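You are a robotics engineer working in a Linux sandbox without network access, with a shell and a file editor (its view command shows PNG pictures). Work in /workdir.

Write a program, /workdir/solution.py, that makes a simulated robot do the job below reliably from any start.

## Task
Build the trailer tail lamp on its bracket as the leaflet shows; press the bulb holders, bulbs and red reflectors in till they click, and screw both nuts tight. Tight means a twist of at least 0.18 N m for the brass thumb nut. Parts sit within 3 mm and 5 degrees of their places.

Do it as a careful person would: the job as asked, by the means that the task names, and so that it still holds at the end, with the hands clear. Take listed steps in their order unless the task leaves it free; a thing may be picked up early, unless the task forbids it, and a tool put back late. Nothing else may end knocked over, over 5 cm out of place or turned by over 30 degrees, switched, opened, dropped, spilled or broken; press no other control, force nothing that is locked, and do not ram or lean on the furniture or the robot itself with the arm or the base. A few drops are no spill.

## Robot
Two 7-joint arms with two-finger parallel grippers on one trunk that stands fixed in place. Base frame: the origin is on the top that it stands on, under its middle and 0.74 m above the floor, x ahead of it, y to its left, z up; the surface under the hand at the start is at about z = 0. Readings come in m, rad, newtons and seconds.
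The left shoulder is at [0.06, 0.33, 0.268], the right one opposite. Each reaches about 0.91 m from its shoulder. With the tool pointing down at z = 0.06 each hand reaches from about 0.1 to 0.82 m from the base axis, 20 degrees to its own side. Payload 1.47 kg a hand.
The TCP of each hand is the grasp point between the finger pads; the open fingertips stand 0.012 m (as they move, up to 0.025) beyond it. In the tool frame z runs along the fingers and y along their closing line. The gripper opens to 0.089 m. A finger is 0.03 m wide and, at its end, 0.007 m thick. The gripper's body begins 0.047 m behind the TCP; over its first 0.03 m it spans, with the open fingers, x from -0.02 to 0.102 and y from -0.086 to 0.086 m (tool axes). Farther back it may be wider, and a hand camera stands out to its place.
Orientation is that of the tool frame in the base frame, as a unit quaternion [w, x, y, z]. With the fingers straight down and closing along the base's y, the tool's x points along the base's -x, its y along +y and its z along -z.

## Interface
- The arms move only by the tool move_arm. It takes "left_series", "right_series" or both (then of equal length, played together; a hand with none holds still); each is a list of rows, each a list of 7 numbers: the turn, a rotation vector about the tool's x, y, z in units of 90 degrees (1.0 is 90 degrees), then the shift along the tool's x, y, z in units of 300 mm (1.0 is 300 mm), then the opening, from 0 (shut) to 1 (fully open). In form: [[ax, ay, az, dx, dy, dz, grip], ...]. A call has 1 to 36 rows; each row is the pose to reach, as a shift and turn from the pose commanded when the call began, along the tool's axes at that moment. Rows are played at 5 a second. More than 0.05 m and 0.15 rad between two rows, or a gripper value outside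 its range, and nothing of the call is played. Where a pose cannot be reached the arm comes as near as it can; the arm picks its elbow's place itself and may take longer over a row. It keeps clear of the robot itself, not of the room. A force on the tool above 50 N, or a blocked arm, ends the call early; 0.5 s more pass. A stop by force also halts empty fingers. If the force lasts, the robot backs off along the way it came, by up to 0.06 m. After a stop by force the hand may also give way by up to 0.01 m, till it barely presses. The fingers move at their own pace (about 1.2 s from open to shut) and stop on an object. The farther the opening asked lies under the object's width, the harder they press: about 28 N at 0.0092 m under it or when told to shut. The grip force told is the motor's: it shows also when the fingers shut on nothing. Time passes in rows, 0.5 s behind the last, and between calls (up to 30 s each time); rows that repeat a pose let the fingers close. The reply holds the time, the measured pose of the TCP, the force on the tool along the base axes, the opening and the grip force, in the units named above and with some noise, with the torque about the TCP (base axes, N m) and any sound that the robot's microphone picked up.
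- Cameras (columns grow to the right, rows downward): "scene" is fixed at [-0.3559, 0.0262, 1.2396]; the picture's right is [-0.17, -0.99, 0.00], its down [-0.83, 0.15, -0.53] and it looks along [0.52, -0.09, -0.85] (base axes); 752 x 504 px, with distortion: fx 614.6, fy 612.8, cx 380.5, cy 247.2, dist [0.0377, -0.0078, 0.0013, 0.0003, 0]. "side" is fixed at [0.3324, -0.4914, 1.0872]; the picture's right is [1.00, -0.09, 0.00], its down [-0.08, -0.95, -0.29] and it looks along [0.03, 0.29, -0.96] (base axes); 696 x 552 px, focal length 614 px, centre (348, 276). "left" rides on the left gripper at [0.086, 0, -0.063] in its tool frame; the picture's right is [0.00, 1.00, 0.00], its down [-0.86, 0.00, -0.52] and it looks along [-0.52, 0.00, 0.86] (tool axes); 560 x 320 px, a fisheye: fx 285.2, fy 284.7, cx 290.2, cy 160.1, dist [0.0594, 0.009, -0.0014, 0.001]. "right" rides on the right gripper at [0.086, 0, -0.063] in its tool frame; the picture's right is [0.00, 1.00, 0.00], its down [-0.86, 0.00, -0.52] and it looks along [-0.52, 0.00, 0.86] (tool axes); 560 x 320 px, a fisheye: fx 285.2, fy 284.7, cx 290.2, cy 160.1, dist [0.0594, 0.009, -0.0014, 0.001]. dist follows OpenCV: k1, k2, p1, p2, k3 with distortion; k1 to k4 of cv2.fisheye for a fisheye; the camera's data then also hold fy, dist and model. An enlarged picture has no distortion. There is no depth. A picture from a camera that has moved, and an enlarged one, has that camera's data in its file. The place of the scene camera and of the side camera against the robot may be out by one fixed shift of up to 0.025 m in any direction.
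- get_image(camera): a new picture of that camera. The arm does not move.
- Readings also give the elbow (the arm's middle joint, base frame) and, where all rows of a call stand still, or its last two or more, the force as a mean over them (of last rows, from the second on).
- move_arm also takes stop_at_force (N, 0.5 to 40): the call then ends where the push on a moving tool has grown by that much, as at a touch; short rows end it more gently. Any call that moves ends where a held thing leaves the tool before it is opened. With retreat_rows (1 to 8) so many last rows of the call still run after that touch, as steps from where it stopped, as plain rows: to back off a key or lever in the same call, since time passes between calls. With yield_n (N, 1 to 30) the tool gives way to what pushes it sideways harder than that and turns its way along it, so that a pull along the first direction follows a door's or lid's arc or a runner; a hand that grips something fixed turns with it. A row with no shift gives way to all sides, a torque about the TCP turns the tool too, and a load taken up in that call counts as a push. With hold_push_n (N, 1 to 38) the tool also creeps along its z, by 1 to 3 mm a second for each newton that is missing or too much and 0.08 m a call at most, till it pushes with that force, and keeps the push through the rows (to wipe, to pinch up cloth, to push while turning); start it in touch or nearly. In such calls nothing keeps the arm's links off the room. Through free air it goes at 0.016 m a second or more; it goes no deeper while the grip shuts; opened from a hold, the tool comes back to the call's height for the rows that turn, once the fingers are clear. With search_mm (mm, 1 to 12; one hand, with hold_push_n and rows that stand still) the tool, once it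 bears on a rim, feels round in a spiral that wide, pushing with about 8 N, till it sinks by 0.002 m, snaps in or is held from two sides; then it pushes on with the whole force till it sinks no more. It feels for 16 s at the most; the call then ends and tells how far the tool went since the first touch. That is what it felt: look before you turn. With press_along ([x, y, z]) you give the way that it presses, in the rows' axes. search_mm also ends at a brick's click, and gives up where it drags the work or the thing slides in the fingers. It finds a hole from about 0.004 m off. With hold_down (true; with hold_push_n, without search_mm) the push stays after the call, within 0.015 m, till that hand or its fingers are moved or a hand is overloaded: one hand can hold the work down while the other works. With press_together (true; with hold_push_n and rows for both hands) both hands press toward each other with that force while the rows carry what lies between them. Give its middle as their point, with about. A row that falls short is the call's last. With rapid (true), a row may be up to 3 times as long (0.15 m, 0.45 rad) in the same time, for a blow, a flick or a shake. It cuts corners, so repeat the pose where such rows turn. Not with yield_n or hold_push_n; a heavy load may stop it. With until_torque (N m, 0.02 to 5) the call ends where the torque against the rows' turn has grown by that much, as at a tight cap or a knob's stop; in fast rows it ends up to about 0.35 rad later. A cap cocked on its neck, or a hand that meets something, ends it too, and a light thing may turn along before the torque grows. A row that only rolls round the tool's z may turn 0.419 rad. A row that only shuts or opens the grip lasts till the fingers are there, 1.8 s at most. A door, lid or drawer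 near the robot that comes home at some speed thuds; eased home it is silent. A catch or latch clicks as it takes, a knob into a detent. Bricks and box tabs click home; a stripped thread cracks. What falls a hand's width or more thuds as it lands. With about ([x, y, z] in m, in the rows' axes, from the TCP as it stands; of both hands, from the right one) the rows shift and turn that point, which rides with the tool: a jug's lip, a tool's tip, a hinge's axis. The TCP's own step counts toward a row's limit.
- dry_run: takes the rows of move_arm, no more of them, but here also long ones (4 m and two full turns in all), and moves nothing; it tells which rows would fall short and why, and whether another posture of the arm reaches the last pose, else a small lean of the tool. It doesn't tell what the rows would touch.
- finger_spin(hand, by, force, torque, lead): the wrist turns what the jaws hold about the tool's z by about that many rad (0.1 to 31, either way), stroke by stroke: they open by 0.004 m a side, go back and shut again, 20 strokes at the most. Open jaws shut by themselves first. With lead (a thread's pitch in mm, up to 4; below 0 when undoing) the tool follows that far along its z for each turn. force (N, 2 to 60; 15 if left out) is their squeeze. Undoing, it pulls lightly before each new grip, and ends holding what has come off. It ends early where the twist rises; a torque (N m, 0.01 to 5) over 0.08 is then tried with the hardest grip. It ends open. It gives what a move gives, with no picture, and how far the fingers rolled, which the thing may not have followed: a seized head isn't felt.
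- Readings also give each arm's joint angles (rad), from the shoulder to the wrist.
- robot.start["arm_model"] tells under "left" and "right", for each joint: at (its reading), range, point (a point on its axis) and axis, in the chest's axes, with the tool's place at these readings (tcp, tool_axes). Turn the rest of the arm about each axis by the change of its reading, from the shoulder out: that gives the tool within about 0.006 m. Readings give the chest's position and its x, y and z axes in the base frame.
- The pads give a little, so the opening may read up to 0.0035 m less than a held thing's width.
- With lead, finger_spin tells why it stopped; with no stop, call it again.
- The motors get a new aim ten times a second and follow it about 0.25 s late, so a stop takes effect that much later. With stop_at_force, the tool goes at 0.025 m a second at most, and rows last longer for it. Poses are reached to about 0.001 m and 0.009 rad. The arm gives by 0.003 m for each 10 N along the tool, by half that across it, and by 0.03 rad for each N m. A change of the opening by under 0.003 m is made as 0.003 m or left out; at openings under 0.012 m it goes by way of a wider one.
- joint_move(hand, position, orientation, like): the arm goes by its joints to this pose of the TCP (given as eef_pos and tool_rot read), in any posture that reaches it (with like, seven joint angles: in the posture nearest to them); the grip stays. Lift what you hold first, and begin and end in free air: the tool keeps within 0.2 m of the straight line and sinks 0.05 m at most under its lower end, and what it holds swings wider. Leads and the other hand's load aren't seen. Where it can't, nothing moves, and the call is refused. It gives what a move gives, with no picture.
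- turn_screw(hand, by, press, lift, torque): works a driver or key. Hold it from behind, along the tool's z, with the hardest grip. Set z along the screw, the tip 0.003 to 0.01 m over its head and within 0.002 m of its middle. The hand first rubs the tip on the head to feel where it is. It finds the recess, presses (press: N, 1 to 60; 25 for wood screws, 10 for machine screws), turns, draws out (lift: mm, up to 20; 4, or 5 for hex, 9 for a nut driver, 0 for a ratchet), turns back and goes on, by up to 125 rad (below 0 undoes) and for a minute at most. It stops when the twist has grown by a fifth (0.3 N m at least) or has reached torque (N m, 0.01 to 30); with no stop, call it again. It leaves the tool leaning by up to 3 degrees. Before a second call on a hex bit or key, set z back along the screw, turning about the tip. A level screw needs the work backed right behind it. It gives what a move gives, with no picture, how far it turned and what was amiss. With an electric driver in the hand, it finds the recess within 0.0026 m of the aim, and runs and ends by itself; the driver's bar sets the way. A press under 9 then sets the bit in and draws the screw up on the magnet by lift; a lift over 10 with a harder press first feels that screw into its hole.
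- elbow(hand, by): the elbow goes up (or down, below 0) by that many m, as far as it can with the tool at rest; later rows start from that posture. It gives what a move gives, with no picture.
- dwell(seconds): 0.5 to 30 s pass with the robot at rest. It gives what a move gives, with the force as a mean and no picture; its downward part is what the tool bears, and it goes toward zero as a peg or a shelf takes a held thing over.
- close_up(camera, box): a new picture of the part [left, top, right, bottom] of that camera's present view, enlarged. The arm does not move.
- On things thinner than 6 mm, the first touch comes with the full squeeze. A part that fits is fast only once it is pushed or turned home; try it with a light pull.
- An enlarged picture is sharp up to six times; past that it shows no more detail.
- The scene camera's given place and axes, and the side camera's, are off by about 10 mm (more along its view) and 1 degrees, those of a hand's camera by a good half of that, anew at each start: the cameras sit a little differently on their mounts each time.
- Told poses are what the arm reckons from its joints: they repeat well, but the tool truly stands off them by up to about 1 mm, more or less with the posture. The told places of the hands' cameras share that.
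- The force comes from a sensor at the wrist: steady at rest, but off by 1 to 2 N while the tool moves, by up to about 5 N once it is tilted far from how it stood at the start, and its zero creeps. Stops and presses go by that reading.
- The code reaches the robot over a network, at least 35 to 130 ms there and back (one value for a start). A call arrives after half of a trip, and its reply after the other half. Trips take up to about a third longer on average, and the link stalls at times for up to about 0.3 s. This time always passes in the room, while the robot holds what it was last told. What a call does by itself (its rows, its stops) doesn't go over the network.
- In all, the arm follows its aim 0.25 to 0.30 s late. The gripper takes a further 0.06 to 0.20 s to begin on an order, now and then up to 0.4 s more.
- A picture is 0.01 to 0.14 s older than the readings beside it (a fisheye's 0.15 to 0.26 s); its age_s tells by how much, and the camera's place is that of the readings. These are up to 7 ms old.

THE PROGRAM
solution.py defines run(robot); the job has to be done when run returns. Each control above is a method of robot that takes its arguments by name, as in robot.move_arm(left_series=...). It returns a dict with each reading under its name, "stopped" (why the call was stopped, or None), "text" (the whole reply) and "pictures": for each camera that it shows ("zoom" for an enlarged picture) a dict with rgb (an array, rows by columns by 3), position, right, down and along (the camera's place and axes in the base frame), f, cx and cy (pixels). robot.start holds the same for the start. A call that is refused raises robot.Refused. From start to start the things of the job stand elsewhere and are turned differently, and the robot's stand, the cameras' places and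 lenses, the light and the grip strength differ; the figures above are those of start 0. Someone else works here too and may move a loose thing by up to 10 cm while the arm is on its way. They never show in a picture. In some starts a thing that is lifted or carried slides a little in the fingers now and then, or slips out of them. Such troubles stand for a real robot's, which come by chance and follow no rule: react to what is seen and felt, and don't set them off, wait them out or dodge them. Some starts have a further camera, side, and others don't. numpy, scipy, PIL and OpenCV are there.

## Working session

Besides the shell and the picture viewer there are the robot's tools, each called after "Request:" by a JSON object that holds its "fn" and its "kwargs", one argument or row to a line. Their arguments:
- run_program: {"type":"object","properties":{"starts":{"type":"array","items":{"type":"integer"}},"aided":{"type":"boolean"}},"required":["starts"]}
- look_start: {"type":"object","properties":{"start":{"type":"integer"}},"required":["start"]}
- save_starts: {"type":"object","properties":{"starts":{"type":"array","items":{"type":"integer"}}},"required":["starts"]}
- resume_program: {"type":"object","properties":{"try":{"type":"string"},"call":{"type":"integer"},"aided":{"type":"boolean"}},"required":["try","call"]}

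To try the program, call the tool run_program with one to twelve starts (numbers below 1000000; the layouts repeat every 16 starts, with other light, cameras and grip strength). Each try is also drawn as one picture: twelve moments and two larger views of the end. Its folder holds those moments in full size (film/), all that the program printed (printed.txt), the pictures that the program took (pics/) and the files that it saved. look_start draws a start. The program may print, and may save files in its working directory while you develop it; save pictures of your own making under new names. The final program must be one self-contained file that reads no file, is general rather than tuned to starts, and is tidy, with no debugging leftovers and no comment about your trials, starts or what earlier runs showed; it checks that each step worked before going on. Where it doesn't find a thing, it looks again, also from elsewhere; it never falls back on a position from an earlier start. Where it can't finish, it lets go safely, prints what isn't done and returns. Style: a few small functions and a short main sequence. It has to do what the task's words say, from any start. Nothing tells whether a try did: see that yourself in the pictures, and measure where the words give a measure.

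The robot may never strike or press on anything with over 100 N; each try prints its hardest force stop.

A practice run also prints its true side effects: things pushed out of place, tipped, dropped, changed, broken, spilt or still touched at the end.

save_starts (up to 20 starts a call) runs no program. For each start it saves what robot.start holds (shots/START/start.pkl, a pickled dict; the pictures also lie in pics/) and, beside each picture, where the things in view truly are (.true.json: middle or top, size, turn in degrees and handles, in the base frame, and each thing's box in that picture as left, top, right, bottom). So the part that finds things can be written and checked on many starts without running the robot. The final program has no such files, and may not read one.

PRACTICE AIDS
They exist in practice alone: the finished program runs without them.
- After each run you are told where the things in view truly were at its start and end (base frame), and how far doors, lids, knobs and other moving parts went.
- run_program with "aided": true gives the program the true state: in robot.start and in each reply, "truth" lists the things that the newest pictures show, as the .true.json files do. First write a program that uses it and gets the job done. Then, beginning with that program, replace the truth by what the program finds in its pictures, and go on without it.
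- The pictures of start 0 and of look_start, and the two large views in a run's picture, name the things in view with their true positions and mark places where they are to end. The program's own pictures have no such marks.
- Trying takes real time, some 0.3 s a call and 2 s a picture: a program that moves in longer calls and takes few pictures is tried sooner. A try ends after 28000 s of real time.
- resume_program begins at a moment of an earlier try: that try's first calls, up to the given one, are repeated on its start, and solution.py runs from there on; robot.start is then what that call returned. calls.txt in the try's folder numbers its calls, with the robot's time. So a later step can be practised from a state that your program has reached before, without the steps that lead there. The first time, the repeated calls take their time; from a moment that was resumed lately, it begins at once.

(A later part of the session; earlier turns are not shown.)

```bash
cd /workdir; cat src/10_geometry.py src/20_robot.py src/30_motion.py
```

```text
import itertools
from contextlib import suppress
from dataclasses import dataclass, field
from functools import cached_property, lru_cache

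import cv2
import numpy as np
from scipy.sparse.csgraph import dijkstra
from scipy.spatial.transform import Rotation

UP = np.array([0.0, 0.0, 1.0])
FULL_OPEN = 0.089


class Trouble(Exception):
    """A step did not work out."""


class Stuck(Exception):
    """The job cannot go on."""


# ---------------------------------------------------------------- geometry

def unit(v):
    return v / (np.linalg.norm(v, axis=-1, keepdims=True) + 1e-12)


def turn(vector):
    return Rotation.from_rotvec(vector).as_matrix()


def turn_vector(matrix):
    return Rotation.from_matrix(matrix).as_rotvec()


def heading(v):
    return np.arctan2(v[1], v[0])


def level(yaw):
    return np.stack([np.cos(yaw), np.sin(yaw), 0.0 * yaw], -1)


def around(count):
    return np.arange(count) * 2 * np.pi / count


def grid(xs, ys, step, z=0.0):
    x, y = np.meshgrid(np.arange(xs[0], xs[1] + 1e-9, step), np.arange(ys[0], ys[1] + 1e-9, step))
    return np.c_[x.ravel(), y.ravel(), np.full(x.size, z)]


@dataclass
class Pose:
    """A frame: its origin p and its axes as the columns of R."""
    p: np.ndarray
    R: np.ndarray = field(default_factory=lambda: np.eye(3))

    def __matmul__(self, other):
        if isinstance(other, Pose):
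            return Pose(self @ other.p, self.R @ other.R)
        return np.asarray(other) @ self.R.T + self.p

    def inverse(self):
        return Pose(-self.p @ self.R, self.R.T)

    def shifted(self, by):
        return Pose(self.p + by, self.R)

    def nudged(self, change):
        """Shifted by change[:3] and turned about its origin by change[3:], both in the parent's axes."""
        return Pose(self.p + change[:3], turn(change[3:]) @ self.R)

    def spun(self, angle):
        """Turned about its own z."""
        return Pose(self.p, self.R @ turn(UP * angle))

    @property
    def yaw(self):
        return heading(self.R[:, 0])

    @property
    def tilt(self):
        return np.arccos(np.clip(self.R[2, 2], -1.0, 1.0))


def lies(pose):
    return abs(pose.R[2, 2]) < 0.8


def upright(p, yaw=0.0):
    return Pose(np.array(p, float), turn(UP * yaw))


def downward(p, yaw, lean=0.0):
    """Tool pose with its camera toward yaw; a lean above 0 points the fingers that way too."""
    return Pose(np.array(p, float), turn(UP * yaw) @ np.diag([1.0, -1.0, -1.0]) @ turn([0.0, lean, 0.0]))


@dataclass
class Block:
    """An obstacle: a box of given half sizes, grown sideways by a radius."""
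    pose: Pose
    half: tuple
    radius: float = 0.0

    def distance(self, points):
        d = np.abs((points - self.pose.p) @ self.pose.R) - self.half
        flat = np.maximum(d[..., :2], 0.0)
        side = np.hypot(flat[..., 0], flat[..., 1]) + np.minimum(d[..., :2].max(-1), 0.0) - self.radius
        return np.hypot(np.maximum(side, 0.0), np.maximum(d[..., 2], 0.0)) + np.minimum(np.maximum(side, d[..., 2]), 0.0)

    @cached_property
    def faces(self):
        """Outward normals of planes that enclose the block, and how far they lie from its middle."""
        normals = np.r_[level(around(24 if self.radius else 4)), [UP, -UP]]
        return normals @ self.pose.R.T, np.abs(normals) @ self.half + 0.99 * self.radius * (normals[:, 2] == 0)

    def hides(self, eye, points, margin=0.0):
        """Which points lie behind the block, grown by a margin, as seen from the eye."""
        normals, limits = self.faces
        rate = normals @ (points - eye).T + 1e-12
        reach = (limits + margin - normals @ (eye - self.pose.p))[:, None] / rate
        return np.where(rate < 0, reach, 0.0).max(0) < np.where(rate > 0, reach, 1.0).min(0, initial=1.0)


def block(frame, xs, ys, zs, radius=0.0):
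    span = np.array([xs, ys, zs], float)
    return Block(frame @ Pose(span.mean(1)), np.ptp(span, axis=1) / 2, radius)


def post(p, radius, height):
    return block(upright(p), (0, 0), (0, 0), (0, height), radius)


def gap(balls, blocks):
    """Least distance from each set of balls (..., n, [x y z r]) to the blocks, 0.1 m at most."""
    least = np.full(balls.shape[:-2], 0.1)
    for b in blocks:
        near = np.abs(balls[..., :3] - b.pose.p).max(-1) - balls[..., 3] < np.linalg.norm(b.half) + b.radius + 0.1
        if near.any():
            d = np.full(near.shape, 0.1)
            d[near] = b.distance(balls[near][:, :3]) - balls[near][:, 3]
            least = np.minimum(least, d.min(-1))
    return least


def ball_gap(balls, others):
    """Least distance from each set of balls to another set (one for all, or one each)."""
    d = np.linalg.norm(balls[..., :, None, :3] - others[..., None, :, :3], axis=-1)
    return (d - balls[..., :, None, 3] - others[..., None, :, 3]).min((-1, -2))


def ball_row(a, b, radius, count):
    return [[*p, radius] for p in np.linspace(a, b, count)]


def balls_hide(balls, eye, points):
    """Which points lie behind any of the balls, as seen from the eye."""
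    centres, sight = balls[:, :3] - eye, points - eye
    ranges = np.linalg.norm(centres, axis=1)
    behind = np.linalg.norm(sight, axis=1, keepdims=True) > ranges - balls[:, 3]
    return ((unit(sight) @ centres.T > np.sqrt(np.maximum(ranges ** 2 - balls[:, 3] ** 2, 0.0))) & behind).any(1)


# ---------------------------------------------------------------- the robot's shape and kinematics

def tip_reach(opening):
    """How far the fingertips stand beyond the TCP."""
    return np.sqrt(0.055 ** 2 - (0.0355 - (FULL_OPEN - opening) / 2) ** 2) - 0.030


def hand_balls(opening):
    """The gripper, its camera and the wrist as balls in the tool frame."""
    tip, half, k = tip_reach(opening), opening / 2, opening / FULL_OPEN
    balls = [[0.088, 0, -0.075, 0.022], [0.055, 0, -0.11, 0.014], [-0.04, 0, -0.1, 0.024]]
    balls += ball_row([0, -0.028, -0.07], [0, 0.028, -0.07], 0.026, 3)
    balls += ball_row([0, -0.02, -0.11], [0, 0.02, -0.11], 0.034, 2)
    balls += ball_row([0, 0, -0.15], [0, 0, -0.255], 0.046, 4)
    for s in (-1, 1):
        balls += ball_row([-0.0115, s * (half + 0.0035), tip - 0.0035], [0.0115, s * (half + 0.0035), tip - 0.0035], 0.0038, 5)
        for back in (0.016, 0.028, 0.04):
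            balls += ball_row([-0.009, s * (half + 0.0065), tip - back], [0.009, s * (half + 0.0065), tip - back], 0.0072, 3)
        balls += ball_row([0, s * (half + 0.011), tip - 0.046], [0, s * (0.048 + 0.03 * k), -0.036 - 0.031 * k], 0.011, 3)
    return np.array(balls)


def robot_blocks():
    """The parts of the robot that stand still: the mast and the feet of the arms."""
    origin = upright([0, 0, 0])
    blocks = [post([0, 0, 0], 0.05, 0.085), block(origin, (-0.115, 0.075), (-0.035, 0.035), (0.085, 0.11)),
              block(Pose(np.array([0, 0, 0.11]), turn([0, -0.272, 0])), (0, 0), (0, 0), (0, 0.65), 0.035),
              block(origin, (-0.2, -0.06), (-0.09, 0.09), (0.74, 0.92))]
    for y in (-0.33, 0.33):
        blocks += [post([0.06, y, 0], 0.064, 0.012), post([0.06, y, 0], 0.047, 0.2),
                   block(upright([0.06, y, 0]), (-0.085, 0), (-0.025, 0.025), (0.015, 0.055))]
    return blocks


FOOT_GUARDS = np.array([[x, y, z, 0.07] for y in (-0.33, 0.33) for x, z in ((0.075, 0.061), (0.06, 0.169), (0.03, 0.05))])


def raised(pose, height):
    """A pose lifted by a height: straight up, or slanting away from an arm's foot that is close by."""
    away = min((pose.p - FOOT_GUARDS[:, :3]) * [1, 1, 0], key=np.linalg.norm)
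    return pose.shifted(height * (UP + 0.25 * unit(away) * (np.linalg.norm(away) < 0.11)))


class Chain:
    """Kinematics of one arm, for many postures at once."""

    def __init__(self, model, chest):
        self.at, (self.low, self.high) = np.array(model["at"]), np.array(model["range"]).T
        self.points, self.axes = np.array(model["point"]) + chest, unit(np.array(model["axis"]))
        self.tool = Pose(np.array(model["tcp"]) + chest, Rotation.from_matrix(np.array(model["tool_axes"]).T).as_matrix())
        self.shoulder, self.sense = self.points[0], np.sign(self.axes[0, 2])
        shoulder, _, upper, elbow, wrist = self.points[:5]
        fore = wrist + self.axes[4] * ((elbow - wrist) @ self.axes[4])
        self.links = [(0, ball_row(shoulder - 0.03 * self.axes[1], shoulder + 0.03 * self.axes[1], 0.062, 2)),
                      (1, ball_row(shoulder * 0.7 + upper * 0.3, upper * 0.8 + shoulder * 0.2, 0.062, 3)),
                      (2, [[*elbow, 0.08]]),
                      (3, ball_row(fore * 0.8 + wrist * 0.2, fore * 0.2 + wrist * 0.8, 0.056, 4)),
                      (4, [[*wrist, 0.058]])]

    def motions(self, q):
        """How each link has moved from the model's posture: turns (n, 7, 3, 3) and shifts (n, 7, 3)."""
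        R, t, turns, shifts = np.eye(3), np.zeros(3), [], []
        for point, axis, angle in zip(self.points, self.axes, (q - self.at).T):
            step = turn(angle[:, None] * axis)
            t = t + (R @ (point - step @ point)[..., None])[..., 0]
            R = R @ step
            turns.append(R)
            shifts.append(t)
        return np.stack(turns, 1), np.stack(shifts, 1)

    def poses(self, q):
        turns, shifts = self.motions(q)
        return [Pose(t, R) @ self.tool for R, t in zip(turns[:, 6], shifts[:, 6])]

    def balls(self, q, carried):
        """The arm's balls, followed by those given in the tool frame, for each posture."""
        R, t = self.motions(q)
        groups = self.links + [(6, np.c_[self.tool @ carried[:, :3], carried[:, 3]])]
        link = np.concatenate([[k] * len(b) for k, b in groups])
        rest = np.concatenate([b for _, b in groups])
        centres = np.einsum("nkij,kj->nki", R[:, link], rest[:, :3]) + t[:, link]
        return np.concatenate([centres, np.broadcast_to(rest[:, 3:], centres.shape[:2] + (1,))], -1)

    def solve(self, poses, q):
        """Postures for the tool poses, from the guesses q and with their third joint kept; and which are true."""
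        p, R, q = np.array([a.p for a in poses]), np.array([a.R for a in poses]), np.array(q, float)
        for _ in range(30):
            turns, shifts = self.motions(q)
            tcp = turns[:, 6] @ self.tool.p + shifts[:, 6]
            miss = np.c_[p - tcp, 0.3 * turn_vector(R @ (turns[:, 6] @ self.tool.R).transpose(0, 2, 1))]
            axes = np.einsum("nkij,kj->nki", turns, self.axes)
            points = np.einsum("nkij,kj->nki", turns, self.points) + shifts
            J = np.concatenate([np.cross(axes, tcp[:, None] - points), 0.3 * axes], -1)
            J[:, 2] = 0.0
            step = (J @ np.linalg.solve(J.transpose(0, 2, 1) @ J + 1e-4 * np.eye(6), miss[..., None]))[..., 0]
            if np.abs(step).max() < 1e-5:
                break
            q += step / np.maximum(1.0, np.abs(step).max(1, keepdims=True) / 0.5)
            q[:, 6] = (q[:, 6] + np.pi) % (2 * np.pi) - np.pi
            q[:, :6] = np.clip(q[:, :6], self.low[:6] + 0.06, self.high[:6] - 0.06)
        return q, (np.linalg.norm(miss, axis=1) < 5e-4) & (np.abs(q[:, 6]) < self.high[6] - 0.12)

    def guesses(self, pose, swivels):
        """Rough elbow-up postures for a tool pose; close to the arm's foot, also with the wrist turned over."""
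        wrist = pose.p - 0.2 * pose.R[:, 2] - self.shoulder
        base, roll = self.sense * heading(wrist), self.sense * (heading(wrist) - pose.yaw)
        found = [[base - 0.7 * s, -0.1, s, 2.0, 0.0, 1.1, roll] for s in swivels]
        if np.hypot(*wrist[:2]) < 0.23:
            found += [[base - s, -0.25, s, 2.8, -2.9 * np.sign(s), -0.55, roll + np.pi] for s in swivels if s]
        return found


# ---------------------------------------------------------------- moving the arms

JOINT_WEIGHTS = np.array([1.0, 1.0, 1.0, 1.0, 0.7, 0.7, 0.35])
MOST_FOLDED = 2.92  # with its elbow bent further, an arm swings it about
ON_THE_WAY = np.array([0.015, 0.004, 0.05])  # room kept from things, from the robot and from the table


class Cell:
    """The robot, its newest readings and what is known to stand around it."""

    def __init__(self, robot):
        self.robot, self.reading, self.random = robot, robot.start, np.random.default_rng(0)
        self.own, self.keep_out, self.lamp, self.parts, self.hunches, self.clicks = robot_blocks(), {}, None, [], [], 0
        self.arms = [Arm(self, "left"), Arm(self, "right")]

    def call(self, control, **arguments):
        reply = getattr(self.robot, control)(**arguments)
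        if "left_eef_pos" in reply:
            self.reading = reply
        self.clicks += any(line.startswith("heard") and ("snap" in line or "click" in line) for line in reply["text"].splitlines())
        return reply

    def blocks(self, but=()):
        """The blocks of all things whose places are known."""
        return [b for part in self.parts if part.pose and part not in but for b in part.kind.shape.blocks(part.pose)]


class Arm:
    """One arm. Once it has a rest posture, it waits there whenever the other arm works."""

    def __init__(self, cell, name):
        self.cell, self.name, start = cell, name, cell.robot.start
        self.chain = Chain(start["arm_model"][name], np.array(start["chest position"]))
        self.camera_error, self.asked, self.aim = Pose(np.zeros(3)), FULL_OPEN, self.pose
        self.plan = self.load = self.in_hand = self.hover = self.rest = None
        self.resting, self.shunned = False, np.full((1, 7), 9.0)

    def read(self, what):
        return np.array(self.cell.reading[f"{self.name}_{what}"])

    @property
    def other(self):
        return self.cell.arms[self.name == "left"]

    @property
    def pose(self):
        return Pose(self.read("eef_pos"), Rotation.from_quat(np.roll(self.read("tool_rot"), -1)).as_matrix())

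    @property
    def opening(self):
        return float(np.clip(self.read("gripper_width"), 0.0, FULL_OPEN))

    @property
    def joints(self):
        return self.read("joint angles")

    @property
    def force(self):
        return self.read("mean force" if f"{self.name}_mean force" in self.cell.reading else "contact_force")

    def carried(self):
        """The balls of the hand and of what it holds, in the tool frame."""
        hand = hand_balls(self.opening)
        return hand if self.load is None else np.r_[hand, self.load.kind.shape.balls(self.in_hand)]

    def clearance(self, q, carried, but=()):
        """For each posture, the room that is left to the things around, to the robot itself and to the table."""
        balls = self.chain.balls(q, carried)
        waiting = self.other.joints if self.other.rest is None else self.other.rest
        other = self.other.chain.balls(waiting[None], hand_balls(FULL_OPEN))[0]
        big, own = balls[0, :, 3] > 0.02, balls[0, :, 3] > 0.003
        robot = [gap(balls[:, 2:], self.cell.own), ball_gap(balls[:, 5:][:, own[5:]], FOOT_GUARDS) + 0.002,
                 ball_gap(balls[:, big], other[other[:, 3] > 0.02]) - 0.036, ball_gap(balls[:, 10:][:, big[10:]], balls[:, :4]) - 0.005]
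        things = gap(balls, [*self.cell.blocks(but), *self.cell.keep_out.values()])
        return np.c_[things, np.min(robot, 0), (balls[..., 2] - balls[..., 3]).min(1)]

    def postures(self, poses, swivels=(0.0, 0.5, -0.5, 1.0, -1.0)):
        """The postures that reach the poses, and the number of the pose that each belongs to."""
        numbers, rough = zip(*[(k, q) for k, pose in enumerate(poses) for q in self.chain.guesses(pose, swivels)])
        q, true = self.chain.solve([poses[k] for k in numbers], rough)
        true &= q[:, 3] < MOST_FOLDED
        return q[true], np.array(numbers)[true]

    def awkwardness(self, q):
        """A cost for postures that are twisted, folded, stretched, near a stop or like one that could not be reached."""
        to_stop = np.minimum(q - self.chain.low, self.chain.high - q).min(1)
        like_shunned = np.clip(1 - np.linalg.norm((q[:, None] - self.shunned) * JOINT_WEIGHTS, axis=2) / 0.8, 0, 1).sum(1)
        folded = np.maximum(0, q[:, 3] - 2.8) * np.maximum(0, q[:, 5] - 0.6)
        return (0.3 * np.abs(q[:, 2]) + 0.05 * q[:, 4] ** 2 + 15 * folded + np.maximum(0, 0.9 - q[:, 3])
                + 2 * np.maximum(0, 0.3 - to_stop) + 4 * like_shunned)

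    def distance(self, q):
        return np.linalg.norm((q - self.joints) * JOINT_WEIGHTS, axis=1)

    def waypoints(self, ends):
        """Clear postures to pass through between two ends: above and round them, between them and over the table."""
        random, foot = self.cell.random, self.chain.shoulder * [1, 1, 0]
        shifts = np.r_[np.outer([0.04, 0.08, 0.15, 0.25], UP), random.uniform([-0.1, -0.15, -0.03], [0.25, 0.15, 0.15], (40, 3))]
        near = [(pose.shifted(shift), q) for pose, q in zip(self.chain.poses(ends), ends) for shift in shifts]
        spots = [downward(foot + level(a) * r + UP * (0.11 + 0.4 * z ** 2), a + roll)
                 for a, r, z, roll in random.uniform([-2.6, 0.22, 0.0, -2.6], [2.6, 0.6, 1.0, 2.6], (80, 4))]
        between = ends[0] + np.outer(np.clip(random.uniform(-0.5, 1.5, 140), 0, 1), ends[1] - ends[0])
        q = np.r_[self.chain.solve(*zip(*near))[0], self.postures(spots, (0.0,))[0],
                  between + random.normal(0, 0.25, between.shape) + [0, -0.1, 0, 0, 0, 0.1, 0]]
        q = q[((q > self.chain.low + 0.05) & (q < self.chain.high - 0.05)).all(1)]
        return q[(self.clearance(q, self.carried()) > ON_THE_WAY + 0.005).all(1)]

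    def route(self, goal):
        """Postures that lead to the goal with nothing in between, or None. A load is kept low."""
        carried, nodes = self.carried(), np.array([self.joints, goal])
        ends = self.clearance(nodes, carried)

        @lru_cache(None)
        def free(a, b):
            steps = np.linspace(nodes[a], nodes[b], 3 + int(np.abs(nodes[a] - nodes[b]) @ JOINT_WEIGHTS / 0.06))
            need = np.min([ON_THE_WAY] + [np.minimum(0.8 * ends[k], ends[k]) - 0.002 for k in (a, b) if k < 2], 0)
            return (self.clearance(steps, carried) > need).all()

        if free(0, 1):
            return [goal]
        nodes = np.r_[nodes, self.waypoints(nodes)]
        height = np.array([pose.p[2] for pose in self.chain.poses(nodes)]) * (4.0 if self.load else 0.0)
        apart = np.linalg.norm((nodes[:, None] - nodes) * JOINT_WEIGHTS, axis=2)
        near = np.argsort(np.argsort(apart)) < np.where(np.arange(len(nodes)) < 2, 40, 16)[:, None]
        cost = (near | near.T) * (apart + 0.1) * (1 + height[:, None] + height)
        while True:
            before, way = dijkstra(cost, indices=0, return_predecessors=True)[1], [1]
            while way[0] > 0:
                way.insert(0, before[way[0]])
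            if way[0] < 0:
                return None
            blocked = [(a, b) for a, b in zip(way, way[1:]) if not free(a, b)]
            for a, b in blocked:
                cost[a, b] = cost[b, a] = 0.0
            if not blocked:
                legs = [0]
                while legs[-1] != 1:
                    legs.append(next(b for b in way[::-1] if free(legs[-1], b)))
                return list(nodes[legs[1:]])

    def jump(self, posture):
        """Go by the joints to a posture, if the tool runs nearly straight on the way and the robot agrees."""
        poses = self.chain.poses(np.linspace(self.joints, posture, 9))
        path, goal = np.array([pose.p for pose in poses]), poses[-1]
        if np.abs(path - np.linspace(path[0], path[-1], 9)).max() > 0.12 or path[:, 2].min() < path[[0, -1], 2].min() - 0.035:
            return False
        try:
            reply = self.cell.call("joint_move", hand=self.name, position=goal.p.tolist(), like=posture.tolist(),
                                   orientation=np.roll(Rotation.from_matrix(goal.R).as_quat(), 1).tolist())
        except self.cell.robot.Refused:
            return False
        if self.heed(reply, goal)["stopped"]:
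            raise Trouble(f"the {self.name} arm was stopped on its way")
        return True

    def swing(self, goal):
        """Go straight by the joints to a posture, in shorter legs where need be; False where the arm went astray."""
        start, done, share = self.joints, 0.0, 1.0
        self.resting, self.hover = False, None
        while done < 1:
            posture = start + (goal - start) * (done + share)
            if not self.jump(posture):
                if share * np.abs(goal - start).max() > 0.25:
                    share /= 2
                    continue
                self.move(self.chain.poses(posture[None])[0])
            if self.distance(posture[None])[0] > 0.7:
                return False
            done += share
        return True

    def travel(self, goal, tries=3):
        """Go to a posture round whatever is in the way; False where there is no way."""
        if self.other.rest is not None and not self.other.resting:
            self.other.park()
        for _ in range(tries):
            way = self.route(goal)
            if way and all(self.swing(node) for node in way):
                self.hover = self.aim
                return True
        self.shun(goal)
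        return False

    def shun(self, posture):
        self.shunned = np.r_[self.shunned, [posture]]

    def park(self):
        if not self.travel(self.rest, tries=5):
            raise Trouble(f"the {self.name} arm finds no way out of the other's way")
        self.resting = True

    def choose_rest(self):
        """Settle on a raised posture to wait in, turned away from the other arm as far as there is room."""
        outward = np.sign(self.chain.shoulder[1]) * self.chain.sense
        q = np.array([[outward * a, -0.5, 0.0, 1.3, 0.0, 1.7, 0.0] for a in np.arange(-0.5, 0.6, 0.1)])
        free = np.logical_and.accumulate(self.clearance(q, self.carried())[:, 0] > 0.04)
        self.rest = q[max(free.sum() - 1, 0)]
        self.park()

    def heed(self, reply, goal):
        """Keep track of where the arm was sent, and notice when its load is gone or it falls short."""
        short = "out of reach" in reply["text"]
        self.aim = self.pose if reply["stopped"] or short or goal is None else goal
        if self.load and (self.opening < self.load.kind.grip.width / 2 or "left the tool" in (reply["stopped"] or "")):
            part, self.load = self.load, None
            part.last_seen = self.pose @ self.in_hand.p
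            raise Trouble(f"the {part} slipped out of the fingers")
        if short and goal and np.linalg.norm(goal.p - self.pose.p) > 0.003:
            self.shun(self.joints)
            raise Trouble(f"the {self.name} arm cannot get there")
        return reply

    def rows(self, goal, step):
        shift, spin = (goal.p - self.aim.p) @ self.aim.R, turn_vector(self.aim.R.T @ goal.R)
        count = int(min(32, max(np.linalg.norm(shift) / step, np.linalg.norm(spin) / 0.12))) + 1
        return [[*(spin * k / (np.pi / 2)), *(shift * k / 0.3), self.asked / FULL_OPEN] for k in np.arange(1, count + 1) / count]

    def move(self, goal, step=0.03, linger=0, **options):
        """Go straight to a pose, in rows of about the given length."""
        rows = self.rows(goal, step)
        reply = self.cell.call("move_arm", **{self.name + "_series": np.array(rows + rows[-1:] * linger).tolist()}, **options)
        return self.heed(reply, None if "hold_push_n" in options else goal)

    def correct(self, goal):
        """Take out what the arm misses a pose by."""
        for share in (0.9, 0.6):
            miss = np.r_[goal.p - self.pose.p, turn_vector(goal.R @ self.pose.R.T)]
            if np.linalg.norm(miss * [1, 1, 0.5, 0.05, 0.05, 0.1]) > 0.0005:
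                self.move(self.aim.nudged(share * miss))

    def home_in(self, goal):
        self.move(goal, 0.012)
        self.correct(goal)

    def feel(self, by, force=3.5, step=0.002):
        """Move slowly by a shift; True where the tool touched something on the way."""
        return bool(self.move(self.aim.shifted(by), step, stop_at_force=force)["stopped"])

    def push(self, force, seconds, **options):
        """Press straight down with a force, for a while."""
        return self.move(self.aim, linger=int(5 * seconds), hold_push_n=force, press_along=(-UP @ self.aim.R).tolist(), **options)

    def set_fingers(self, opening):
        self.asked = float(np.clip(opening, 0.0, FULL_OPEN))
        return self.move(self.aim, linger=1)
```

```bash
cd /workdir; cat src/40_looking.py src/50_shapes.py
```

```text
# ---------------------------------------------------------------- taking pictures

COLOURS = {  # ranges of hue, of saturation, of brightness against the table's and against that nearby
    "red": ((-20, 14), (0.38, 2)), "orange": ((18, 41), (0.5, 2)), "brass": ((39, 62), (0.3, 2)), "blue": ((195, 235), (0.22, 2)),
    "wood": ((22, 46), (0.22, 0.66)), "plain": (None, (-1, 0.35)), "dark": (None, (-1, 0.35), (-1, 0.82)),
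    "pale": (None, (-1, 0.25), (0.88, 9)), "white": (None, (-1, 0.28), (0.9, 9), (1.06, 9))}
CAMERA = Pose(np.array([0.086, 0.0, -0.063]), turn([0.0, -0.543, 0.0]) @ turn([0.0, 0.0, np.pi / 2]))


class View:
    """An enlarged picture from a hand's camera, round a point and some angle to each side of it."""

    def __init__(self, arm, point, angle):
        cell, lens = arm.cell, arm.cell.robot.start["pictures"][arm.name]
        x, y, z = (arm.pose @ CAMERA).inverse() @ point
        off = np.arctan2(np.hypot(x, y), z)
        middle = [lens["cx"], lens["cy"]] + lens["f"] * off * (1 + lens["dist"][0] * off ** 2) * unit(np.array([x, y]))
        size, half = np.array(lens["rgb"].shape[1::-1]), lens["f"] * angle * np.array([1.0, 0.6])
        middle = np.clip(middle, half, size - half)
        cell.call("dwell", seconds=0.5)
        picture = cell.call("close_up", camera=arm.name, box=np.r_[middle - half, middle + half].astype(int).tolist())["pictures"]["zoom"]
        self.arm, self.point, self.rgb, self.f = arm, point, np.asarray(picture["rgb"], np.uint8), picture["f"]
        self.centre = np.array([picture["cx"], picture["cy"]]) - 0.5
        axes = np.array([picture["right"], picture["down"], picture["along"]]).T
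        self.told, self.tool = Pose(np.array(picture["position"]), Rotation.from_matrix(axes).as_matrix()), arm.pose
        self.balls = np.concatenate([a.chain.balls(a.joints[None], hand_balls(a.opening)[a is arm:])[0] for a in cell.arms])
        self.develop()

    def develop(self):
        """Take out the colour cast, and work out the slopes in units of the picture's grain."""
        smooth = cv2.GaussianBlur(np.float32(self.rgb), (0, 0), 0.9)
        some = smooth[::4, ::4].reshape(-1, 3)
        grey = some[(np.ptp(some, axis=1) < 0.22 * some.max(1)) & (some.max(1) > 70)]
        smooth = smooth / np.median(grey if len(grey) > 100 else some + 1, 0)
        hue, saturation, brightness = cv2.split(cv2.cvtColor(smooth, cv2.COLOR_RGB2HSV))
        self.scale = self.f / np.linalg.norm(self.point - self.camera.p)
        coarse = cv2.resize(np.uint8(np.clip(brightness * 100, 1, 255)), None, None, *[min(1.0, 200 / self.scale)] * 2, cv2.INTER_AREA)
        nearby = cv2.resize(np.float32(cv2.medianBlur(coarse, 17)), hue.shape[::-1]) / 100
        self.tones = [(hue + 60) % 360 - 60, saturation, brightness, brightness / nearby]
        slopes = np.gradient(smooth, axis=(1, 0))
        grain = 0.004 + 2.5 * np.median(np.linalg.norm(slopes[0][::3, ::3], axis=2))
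        self.slopes = [slope / np.float32(grain) for slope in slopes]

    @lru_cache(20)
    def colour(self, name):
        """For each pixel, how far it is of a colour (0 to 1). A mirror has none, but is "busy" with edges."""
        if name == "busy":
            edgy = np.float32(np.abs(self.grain(1.0)) > 0.4)
            return np.clip(4 * cv2.GaussianBlur(edgy, (0, 0), 0.005 * self.scale), 0, 1) * self.colour("plain")
        within = [np.minimum(tone - span[0], span[1] - tone) / soft
                  for tone, span, soft in zip(self.tones, COLOURS[name], (6, 0.12, 0.15, 0.1)) if span]
        return np.clip(0.5 + np.min(within, 0), 0, 1)

    @lru_cache(8)
    def grain(self, blur):
        """For each pixel, the doubled direction across the edges near it, as a complex number of size 0 to 1."""
        gx, gy = self.slopes
        xx, yy, xy = (cv2.GaussianBlur(np.einsum("ijk,ijk->ij", a, b), (0, 0), blur) for a, b in ((gx, gx), (gy, gy), (gx, gy)))
        return np.pad(((xx - yy + 2j * xy) / (xx + yy + 1.0))[1:-1, 1:-1], 1)

    @property
    def camera(self):
        return self.told @ self.arm.camera_error

    def pixels(self, points):
        local = self.camera.inverse() @ points
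        return local[..., :2] / np.maximum(local[..., 2:], 1e-3) * self.f + self.centre

    def look_up(self, image, points, offsets=np.zeros((1, 3))):
        """The values of an image at each point plus each offset."""
        camera = self.camera
        x, y, z = np.float32(camera.inverse() @ points).T[:, :, None] + np.float32(offsets @ camera.R).T[:, None]
        scale, (cx, cy) = np.float32(self.f) / np.maximum(z, 1e-3), np.float32(self.centre + 0.5)
        height, width = image.shape
        return image.take(np.int32(np.clip(y * scale + cy, 0, height - 1)) * width + np.int32(np.clip(x * scale + cx, 0, width - 1)))

    def rays(self, pixels):
        return np.c_[(pixels - self.centre) / self.f, np.ones(len(pixels))] @ self.camera.R.T

    def sees(self, points, blocks=(), margin=0.0):
        """Which points are in the picture and hidden neither by the robot nor by the blocks."""
        pixels, eye = self.pixels(points), self.camera.p
        seen = ((pixels > 2) & (pixels < np.array(self.rgb.shape[1::-1]) - 3)).all(1)
        seen[seen] = ~balls_hide(self.balls + [0, 0, 0, margin / 3], eye, points[seen])
        for b in [*self.arm.cell.own, *blocks]:
            seen[seen] = ~b.hides(eye, points[seen], margin)
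        return seen


def viewpoints(arm, point, distance, slant, yaws):
    """Clear postures from which the arm's camera sees a point, each with a cost."""
    sight = CAMERA.R @ unit(np.array([0.0, -0.12, 1.0]))
    tools = [downward([0, 0, 0], yaw, lean) for yaw in yaws for lean in (-0.35, 0.0, 0.3, 0.6, 0.9, 1.2)]
    tools = [t.shifted(point - t @ (CAMERA.p + sight * distance)) for t in tools]
    q, k = arm.postures(tools, (0.0, 0.7, -0.7))
    if not len(q):
        return []
    carried, blocks = arm.carried(), arm.cell.own + arm.cell.blocks()
    clear = (arm.clearance(q, carried) > ON_THE_WAY + [0.01, 0.01, 0.01]).all(1)
    found = []
    for posture, tool, balls in zip(q[clear], np.array(tools)[k[clear]], arm.chain.balls(q, carried[1:])[clear]):
        eye, spots = tool @ CAMERA.p, point + np.r_[level(around(4)) * 0.02, [UP * 0]] + UP * 0.045
        hidden = np.any([balls_hide(balls, eye, spots)] + [b.hides(eye, spots) for b in blocks], 0).mean()
        cost = 3 * hidden + 2 * abs(np.arccos(unit(eye - point)[2]) - slant) + 0.7 * arm.resting
        found.append((cost + 0.1 * arm.distance(posture[None])[0] + 0.7 * arm.awkwardness(posture[None])[0], arm, posture))
    return found


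def look_at(arms, point, distance, angle, slant=0.3, yaws=around(12), whim=0.0):
    """Take a picture of a point from some distance; with a whim, from a less obvious side."""
    found = [f for arm in arms for f in viewpoints(arm, point, distance, slant, yaws)]
    found.sort(key=lambda f: f[0] + whim * f[1].cell.random.random())
    for _, arm, posture in found[:4]:
        if arm.travel(posture, tries=1):
            return View(arm, point, angle)
    return None


# ---------------------------------------------------------------- what the things look like (sizes in mm)

MM = 0.001


def ring(radius, z, x=0.0, y=0.0, sides=48):
    return (level(np.linspace(0, 2 * np.pi, sides + 1)) * radius + [x, y, z]) * MM


def oblong(xs, ys, z):
    return np.array([[xs[i], ys[j], z] for i, j in ((0, 0), (1, 0), (1, 1), (0, 1), (0, 0))]) * MM


def dots(line, step):
    """Evenly spaced points on a line of straight legs, each with the line's direction: (n, 6)."""
    legs = np.diff(line, axis=0)
    ends = np.cumsum(np.linalg.norm(legs, axis=1))
    count = max(int(ends[-1] / step), min(len(legs) * 3, 14))
    at = (np.arange(count) + 0.5) * ends[-1] / count
    k = np.searchsorted(ends, at)
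    return np.c_[line[k + 1] - unit(legs[k]) * (ends[k] - at)[:, None], unit(legs[k])]


class Shape:
    """A thing in its own frame, put together from turned bodies, boxes, holes, lines and spots of colour."""

    def __init__(self, step):
        self.step, self.bodies, self.solids, self.holes, self.paint = step * MM, [], [], [], {}
        self.marks, self.skin = np.zeros((0, 6)), np.zeros((0, 3))

    def lines(self, *lines):
        self.marks = np.vstack([self.marks] + [dots(line, self.step) for line in lines])
        return self

    def turned(self, *profile, x=0.0, y=0.0, outline=True):
        """A convex body round an upright axis, from its profile of (radius, height) pairs."""
        self.bodies += [np.vstack([ring(r, z, x, y)[1:] for r, z in profile])] * outline
        self.skin = np.vstack([self.skin] + [ring(r, z, x, y, 8)[1:] for r, z in (profile[0], max(profile), profile[-1])])
        self.solids += [post(np.array([x, y, z0]) * MM, min(r0, r1) * MM, (z1 - z0) * MM) for (r0, z0), (r1, z1) in zip(profile, profile[1:])]
        return self

    def box(self, xs, ys, zs, edges=True, frame=upright([0, 0, 0])):
        rims = [frame @ oblong(xs, ys, z) for z in zs]
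        self.solids.append(block(frame, *np.array([xs, ys, zs]) * MM))
        self.skin = np.vstack([self.skin] + [np.r_[rim[1:], dots(rim, 0.025)[:, :3]] for rim in rims])
        return self.lines(*rims[zs[1] - zs[0] < 5:]) if edges else self

    def hole(self, radius, top, bottom, x=0.0, y=0.0, narrows_to=None):
        self.holes.append((np.array([x, y, top]) * MM, radius * MM, dots(ring(narrows_to or radius, bottom, x, y), self.step)))
        return self.lines(ring(radius, top, x, y))

    def painted(self, colour, *spots):
        self.paint[colour] = np.vstack(spots)
        return self

    def edges(self, eye):
        """The edges that show from an eye point: points on them and their directions."""
        found = [self.marks]
        for cloud in self.bodies:
            sight = unit(cloud.mean(0) - eye)
            flat = (cloud - eye) @ np.linalg.svd(sight[None])[2][1:].T / ((cloud - eye) @ sight)[:, None]
            hull = cv2.convexHull(np.float32(flat), returnPoints=False)[:, 0]
            found.append(dots(cloud[np.r_[hull, hull[0]]], self.step))
        exits = [f[:, :3] for f in found]
        for middle, radius, far_rim in self.holes:
            mouth = eye + (far_rim[:, :3] - eye) * ((middle[2] - eye[2]) / (far_rim[:, 2:3] - eye[2]))
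            inside = (np.linalg.norm(mouth - middle, axis=1) < radius - 0.0005) & (eye[2] > middle[2])
            found.append(far_rim[inside])
            exits.append(mouth[inside])
        found, exits = np.vstack(found), np.vstack(exits)
        end_on = np.abs((unit(found[:, :3] - eye) * found[:, 3:]).sum(1)) > 0.85
        found = found[~np.any([end_on] + [solid.hides(eye, exits, -0.0001) for solid in self.solids], 0)]
        return found[:, :3], found[:, 3:]

    def spots(self, eye):
        """Its spots by colour, less those that a body of its main colour hides from an eye point."""
        (colour, main), *others = self.paint.items()
        bodies = [solid for solid in self.solids if solid.distance(main).min() < -0.001]
        shown = {name: spots[sum(body.hides(eye, spots) for body in bodies) + np.zeros(len(spots)) == 0] for name, spots in others}
        return {colour: main, **{name: spots for name, spots in shown.items() if len(spots)}}

    @cached_property
    def middle(self):
        return (self.skin.min(0) + self.skin.max(0)) / 2

    def blocks(self, pose):
        return [Block(pose @ solid.pose, solid.half, solid.radius) for solid in self.solids]

    def balls(self, pose):
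        return np.c_[pose @ self.skin, np.full(len(self.skin), 0.002)]


SOCKETS, STUDS, PEG_LINE, PLATE_TOP = (-62, 0, 62), (-120, 120), -66, 4


def bracket_shape():
    shape = Shape(5).box((-160, 160), (-93.3, 47), (0, PLATE_TOP)).box((-140, 140), (-30, 30), (PLATE_TOP, 14))
    for x in SOCKETS:
        shape.hole(9.5, 14, PLATE_TOP, x).lines(oblong((x - 20, x + 20), (-52, -40), PLATE_TOP))
    for x in STUDS:
        shape.turned((4, 14), (4, 69), (3, 70), x=x).lines(ring(3, 70, x))
        shape.turned((8, PLATE_TOP), (8, 10), (7, 11), x=x, y=PEG_LINE)
    shape.painted("dark", *[oblong((-x, x), (-18, 18), 14)[1:] for x in (31, 100)])
    shape.painted("pale", oblong((-95, 95), (-84, 39), PLATE_TOP)[1:], oblong((-150, 150), (-84, 0), PLATE_TOP)[1:])
    return shape.painted("orange", ring(2, PLATE_TOP, -62, -46, 2)).painted("red", ring(2, PLATE_TOP, 0, -46, 2))


def strip_shape(colour, height, window, stud_hole):
    shape = Shape(5).box((-140, 140), (-30, 30), (0, height))
    for x, radius in [(x, window) for x in SOCKETS] + [(x, stud_hole) for x in STUDS]:
        shape.hole(radius, height, 0, x)
    return shape.painted(colour, *[oblong((-x, x), (-20, 20), height)[1:] for x in (31, 93, 130)])


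def holder_shape(colour):
    shape = Shape(2).turned((8, 0), (8, 11.3)).turned((12, 11.3), (12, 27.5), (11.5, 28)).hole(7.8, 28, 16.2)
    return shape.painted(colour, ring(9.8, 27, sides=8), ring(9, 18, sides=4))


def cup_shape():
    shape = Shape(3).turned((25.5, 0), (25.5, 26), outline=False).lines(ring(25.6, 26)).hole(23.2, 26, 2.8, narrows_to=12.4)
    return shape.painted("busy", ring(23, 26, sides=8))


def lens_shape(colour):
    shape = Shape(3.5).turned((21, 0), (21, 7)).turned((25.5, 7), (25.5, 8.6))
    shape.turned((21.7, 8.6), (21.7, 26.3), (18.4, 32.8), (12.4, 37), (4, 38))
    return shape.painted(colour, ring(17, 26, sides=8), ring(8, 30, sides=3))


def bulb_shape(colour):
    shape = Shape(2).turned((6.5, 0), (7.2, 1.5), (7.2, 17), outline=False)
    shape.turned((9.4, 17), (9.4, 37.7), (8.6, 40), (5.6, 42.3), (2, 43))
    shape.lines(ring(6.9, 1), *[ring(9.5, z) for z in (17, 22, 24.7, 29, 31.7)])
    shape.painted(colour, *[np.array([[-6, y, z] for y in (-4, 0, 4)]) * MM for z in (19.5, 35, 38)])
    return shape.painted("plain", ring(3, 7, sides=4))


def washer_shape():
    return Shape(2).turned((11, 0), (11, 3)).hole(4.4, 3, 0).painted("white", ring(7.8, 3, sides=10))


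def nut_shape():
    return Shape(2).turned((12.8, 0), (12.8, 16)).lines(ring(12.8, 16)).hole(4, 16, 0).painted("brass", ring(8.5, 16, sides=10))


def reflector_shape():
    shape = Shape(3).turned((20, 0), (20, 12), (17, 13.6), (4, 14.2)).lines(ring(20, 9.8))
    return shape.painted("red", ring(14, 13.6, sides=8), ring(6, 14, sides=3))


def rack_shape():
    shape = Shape(4).box((-50, 50), (-20, 70), (0, 6)).box((-50, 50), (30, 66), (6, 18))
    for x in (-35, 0, 35):
        shape.lines(ring(8.5, 18, x, 48))
    return shape.painted("wood", oblong((-43, 43), (-13, 20), 6)[1:], oblong((-18, 18), (37, 60), 18)[1:], oblong((0, 0), (-12, 12), 6)[1:3])


def rest_shape():
    return Shape(5).box((-130, 130), (-22, 22), (0, 12)).box((-98, -82), (-36, 36), (0, 12)).box((82, 98), (-36, 36), (0, 12))


def leaflet_shape():
    sheet = Pose(UP * 0.003, turn([np.pi / 3, 0, 0]))
    shape = Shape(8).box((-212, 212), (0, 301), (-2, 0), frame=sheet).box((-212, 212), (0, 160), (0, 3), edges=False)
    shape.lines(*[sheet @ oblong((-x, x), (95, y), 0) for x, y in ((203, 183), (101.5, 271))], sheet @ oblong((0, 101.5), (7, 95), 0))
    shape.painted("dark", sheet @ (np.array([[52, 140, 0], [52, 55, 0], [150, 61, 0], [-152, 225, 0], [-150, 50, 0]]) * MM))
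    return shape.painted("pale", *[sheet @ oblong((-x, x), (14, y), 0)[1:] for x, y in ((195, 110), (95, 195), (10, 103))])


def tape_shape():
    return Shape(5).turned((55, 0), (55, 48)).lines(ring(55, 48), ring(39, 48)).painted("red", ring(47, 48, sides=12))


def can_shape():
    return Shape(5).turned((53, 0), (53, 125)).lines(ring(53, 125)).painted("busy", ring(48, 125, sides=12))


class Grip:
    """How wide a part is between the fingers, between which heights, and how low they may reach at its seat."""

    def __init__(self, width, band, lowest):
        self.width, self.band, self.lowest = width * MM, np.array(band) * MM, lowest * MM


@dataclass(eq=False)
class Kind:
    """A sort of thing: its shape, the turns that make it look different, how it is gripped and how it is laid out."""
    name: str
    shape: Shape
    yaws: tuple = (0.0,)
    grip: Grip = None
    stance: Pose = field(default_factory=lambda: upright([0, 0, 0]))

    @property
    def round(self):
        return all(solid.radius for solid in self.shape.solids)

    def alike(self, pose, count):
        """The poses in which it would look the same and have the same side down; so many for a round thing."""
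        return [pose.spun(a) for a in around(1 if lies(pose) else count if self.round else 2)]

    def resting(self, tilt):
        """Its pose on the bench when it is tipped over by an angle."""
        pose = Pose(np.zeros(3), turn([0, tilt, 0]))
        return pose.shifted(-(pose @ self.shape.middle) * [1, 1, 0] - UP * (pose @ self.shape.skin)[:, 2].min())


LAMP_COLOURS = ("orange", "red", "white")
LYING = Pose(np.array([-21.5, 0, 9.5]) * MM, turn([0, np.pi / 2, 0]))
BRACKET = Kind("bracket", bracket_shape(), around(120))
LEAFLET = Kind("leaflet", leaflet_shape(), around(90))
RACK = Kind("rack", rack_shape(), around(48))
REST = Kind("gasket's rest", rest_shape())
TAPE = Kind("tape", tape_shape())
CAN = Kind("can", can_shape())
GASKET = Kind("gasket", strip_shape("blue", 4, 13, 5), around(120)[:60], Grip(60, (0, 4), -3), upright([0, 0, 0.012]))
COVER = Kind("cover", strip_shape("dark", 34, 23, 5), around(120)[:60], Grip(60, (0, 34), 12))
HOLDERS = [Kind(f"{c} holder", holder_shape(c), grip=Grip(24, (10, 28), 16)) for c in LAMP_COLOURS]
BULBS = [Kind(f"{c} bulb", bulb_shape(c), around(24), Grip(19, (17, 38), 26.5), LYING) for c in LAMP_COLOURS]
LENSES = [Kind(f"{c} lens", lens_shape(c), grip=Grip(43, (10, 28), 12)) for c in LAMP_COLOURS]
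CUP = Kind("cup", cup_shape(), grip=Grip(51, (0, 26), 10))
WASHER = Kind("washer", washer_shape(), grip=Grip(22, (0, 3), -2.5), stance=upright([0, 0, 0.018]))
NUT = Kind("nut", nut_shape(), grip=Grip(26, (0, 16), 4))
REFLECTOR = Kind("reflector", reflector_shape(), grip=Grip(40, (0, 12), 1.4))
```

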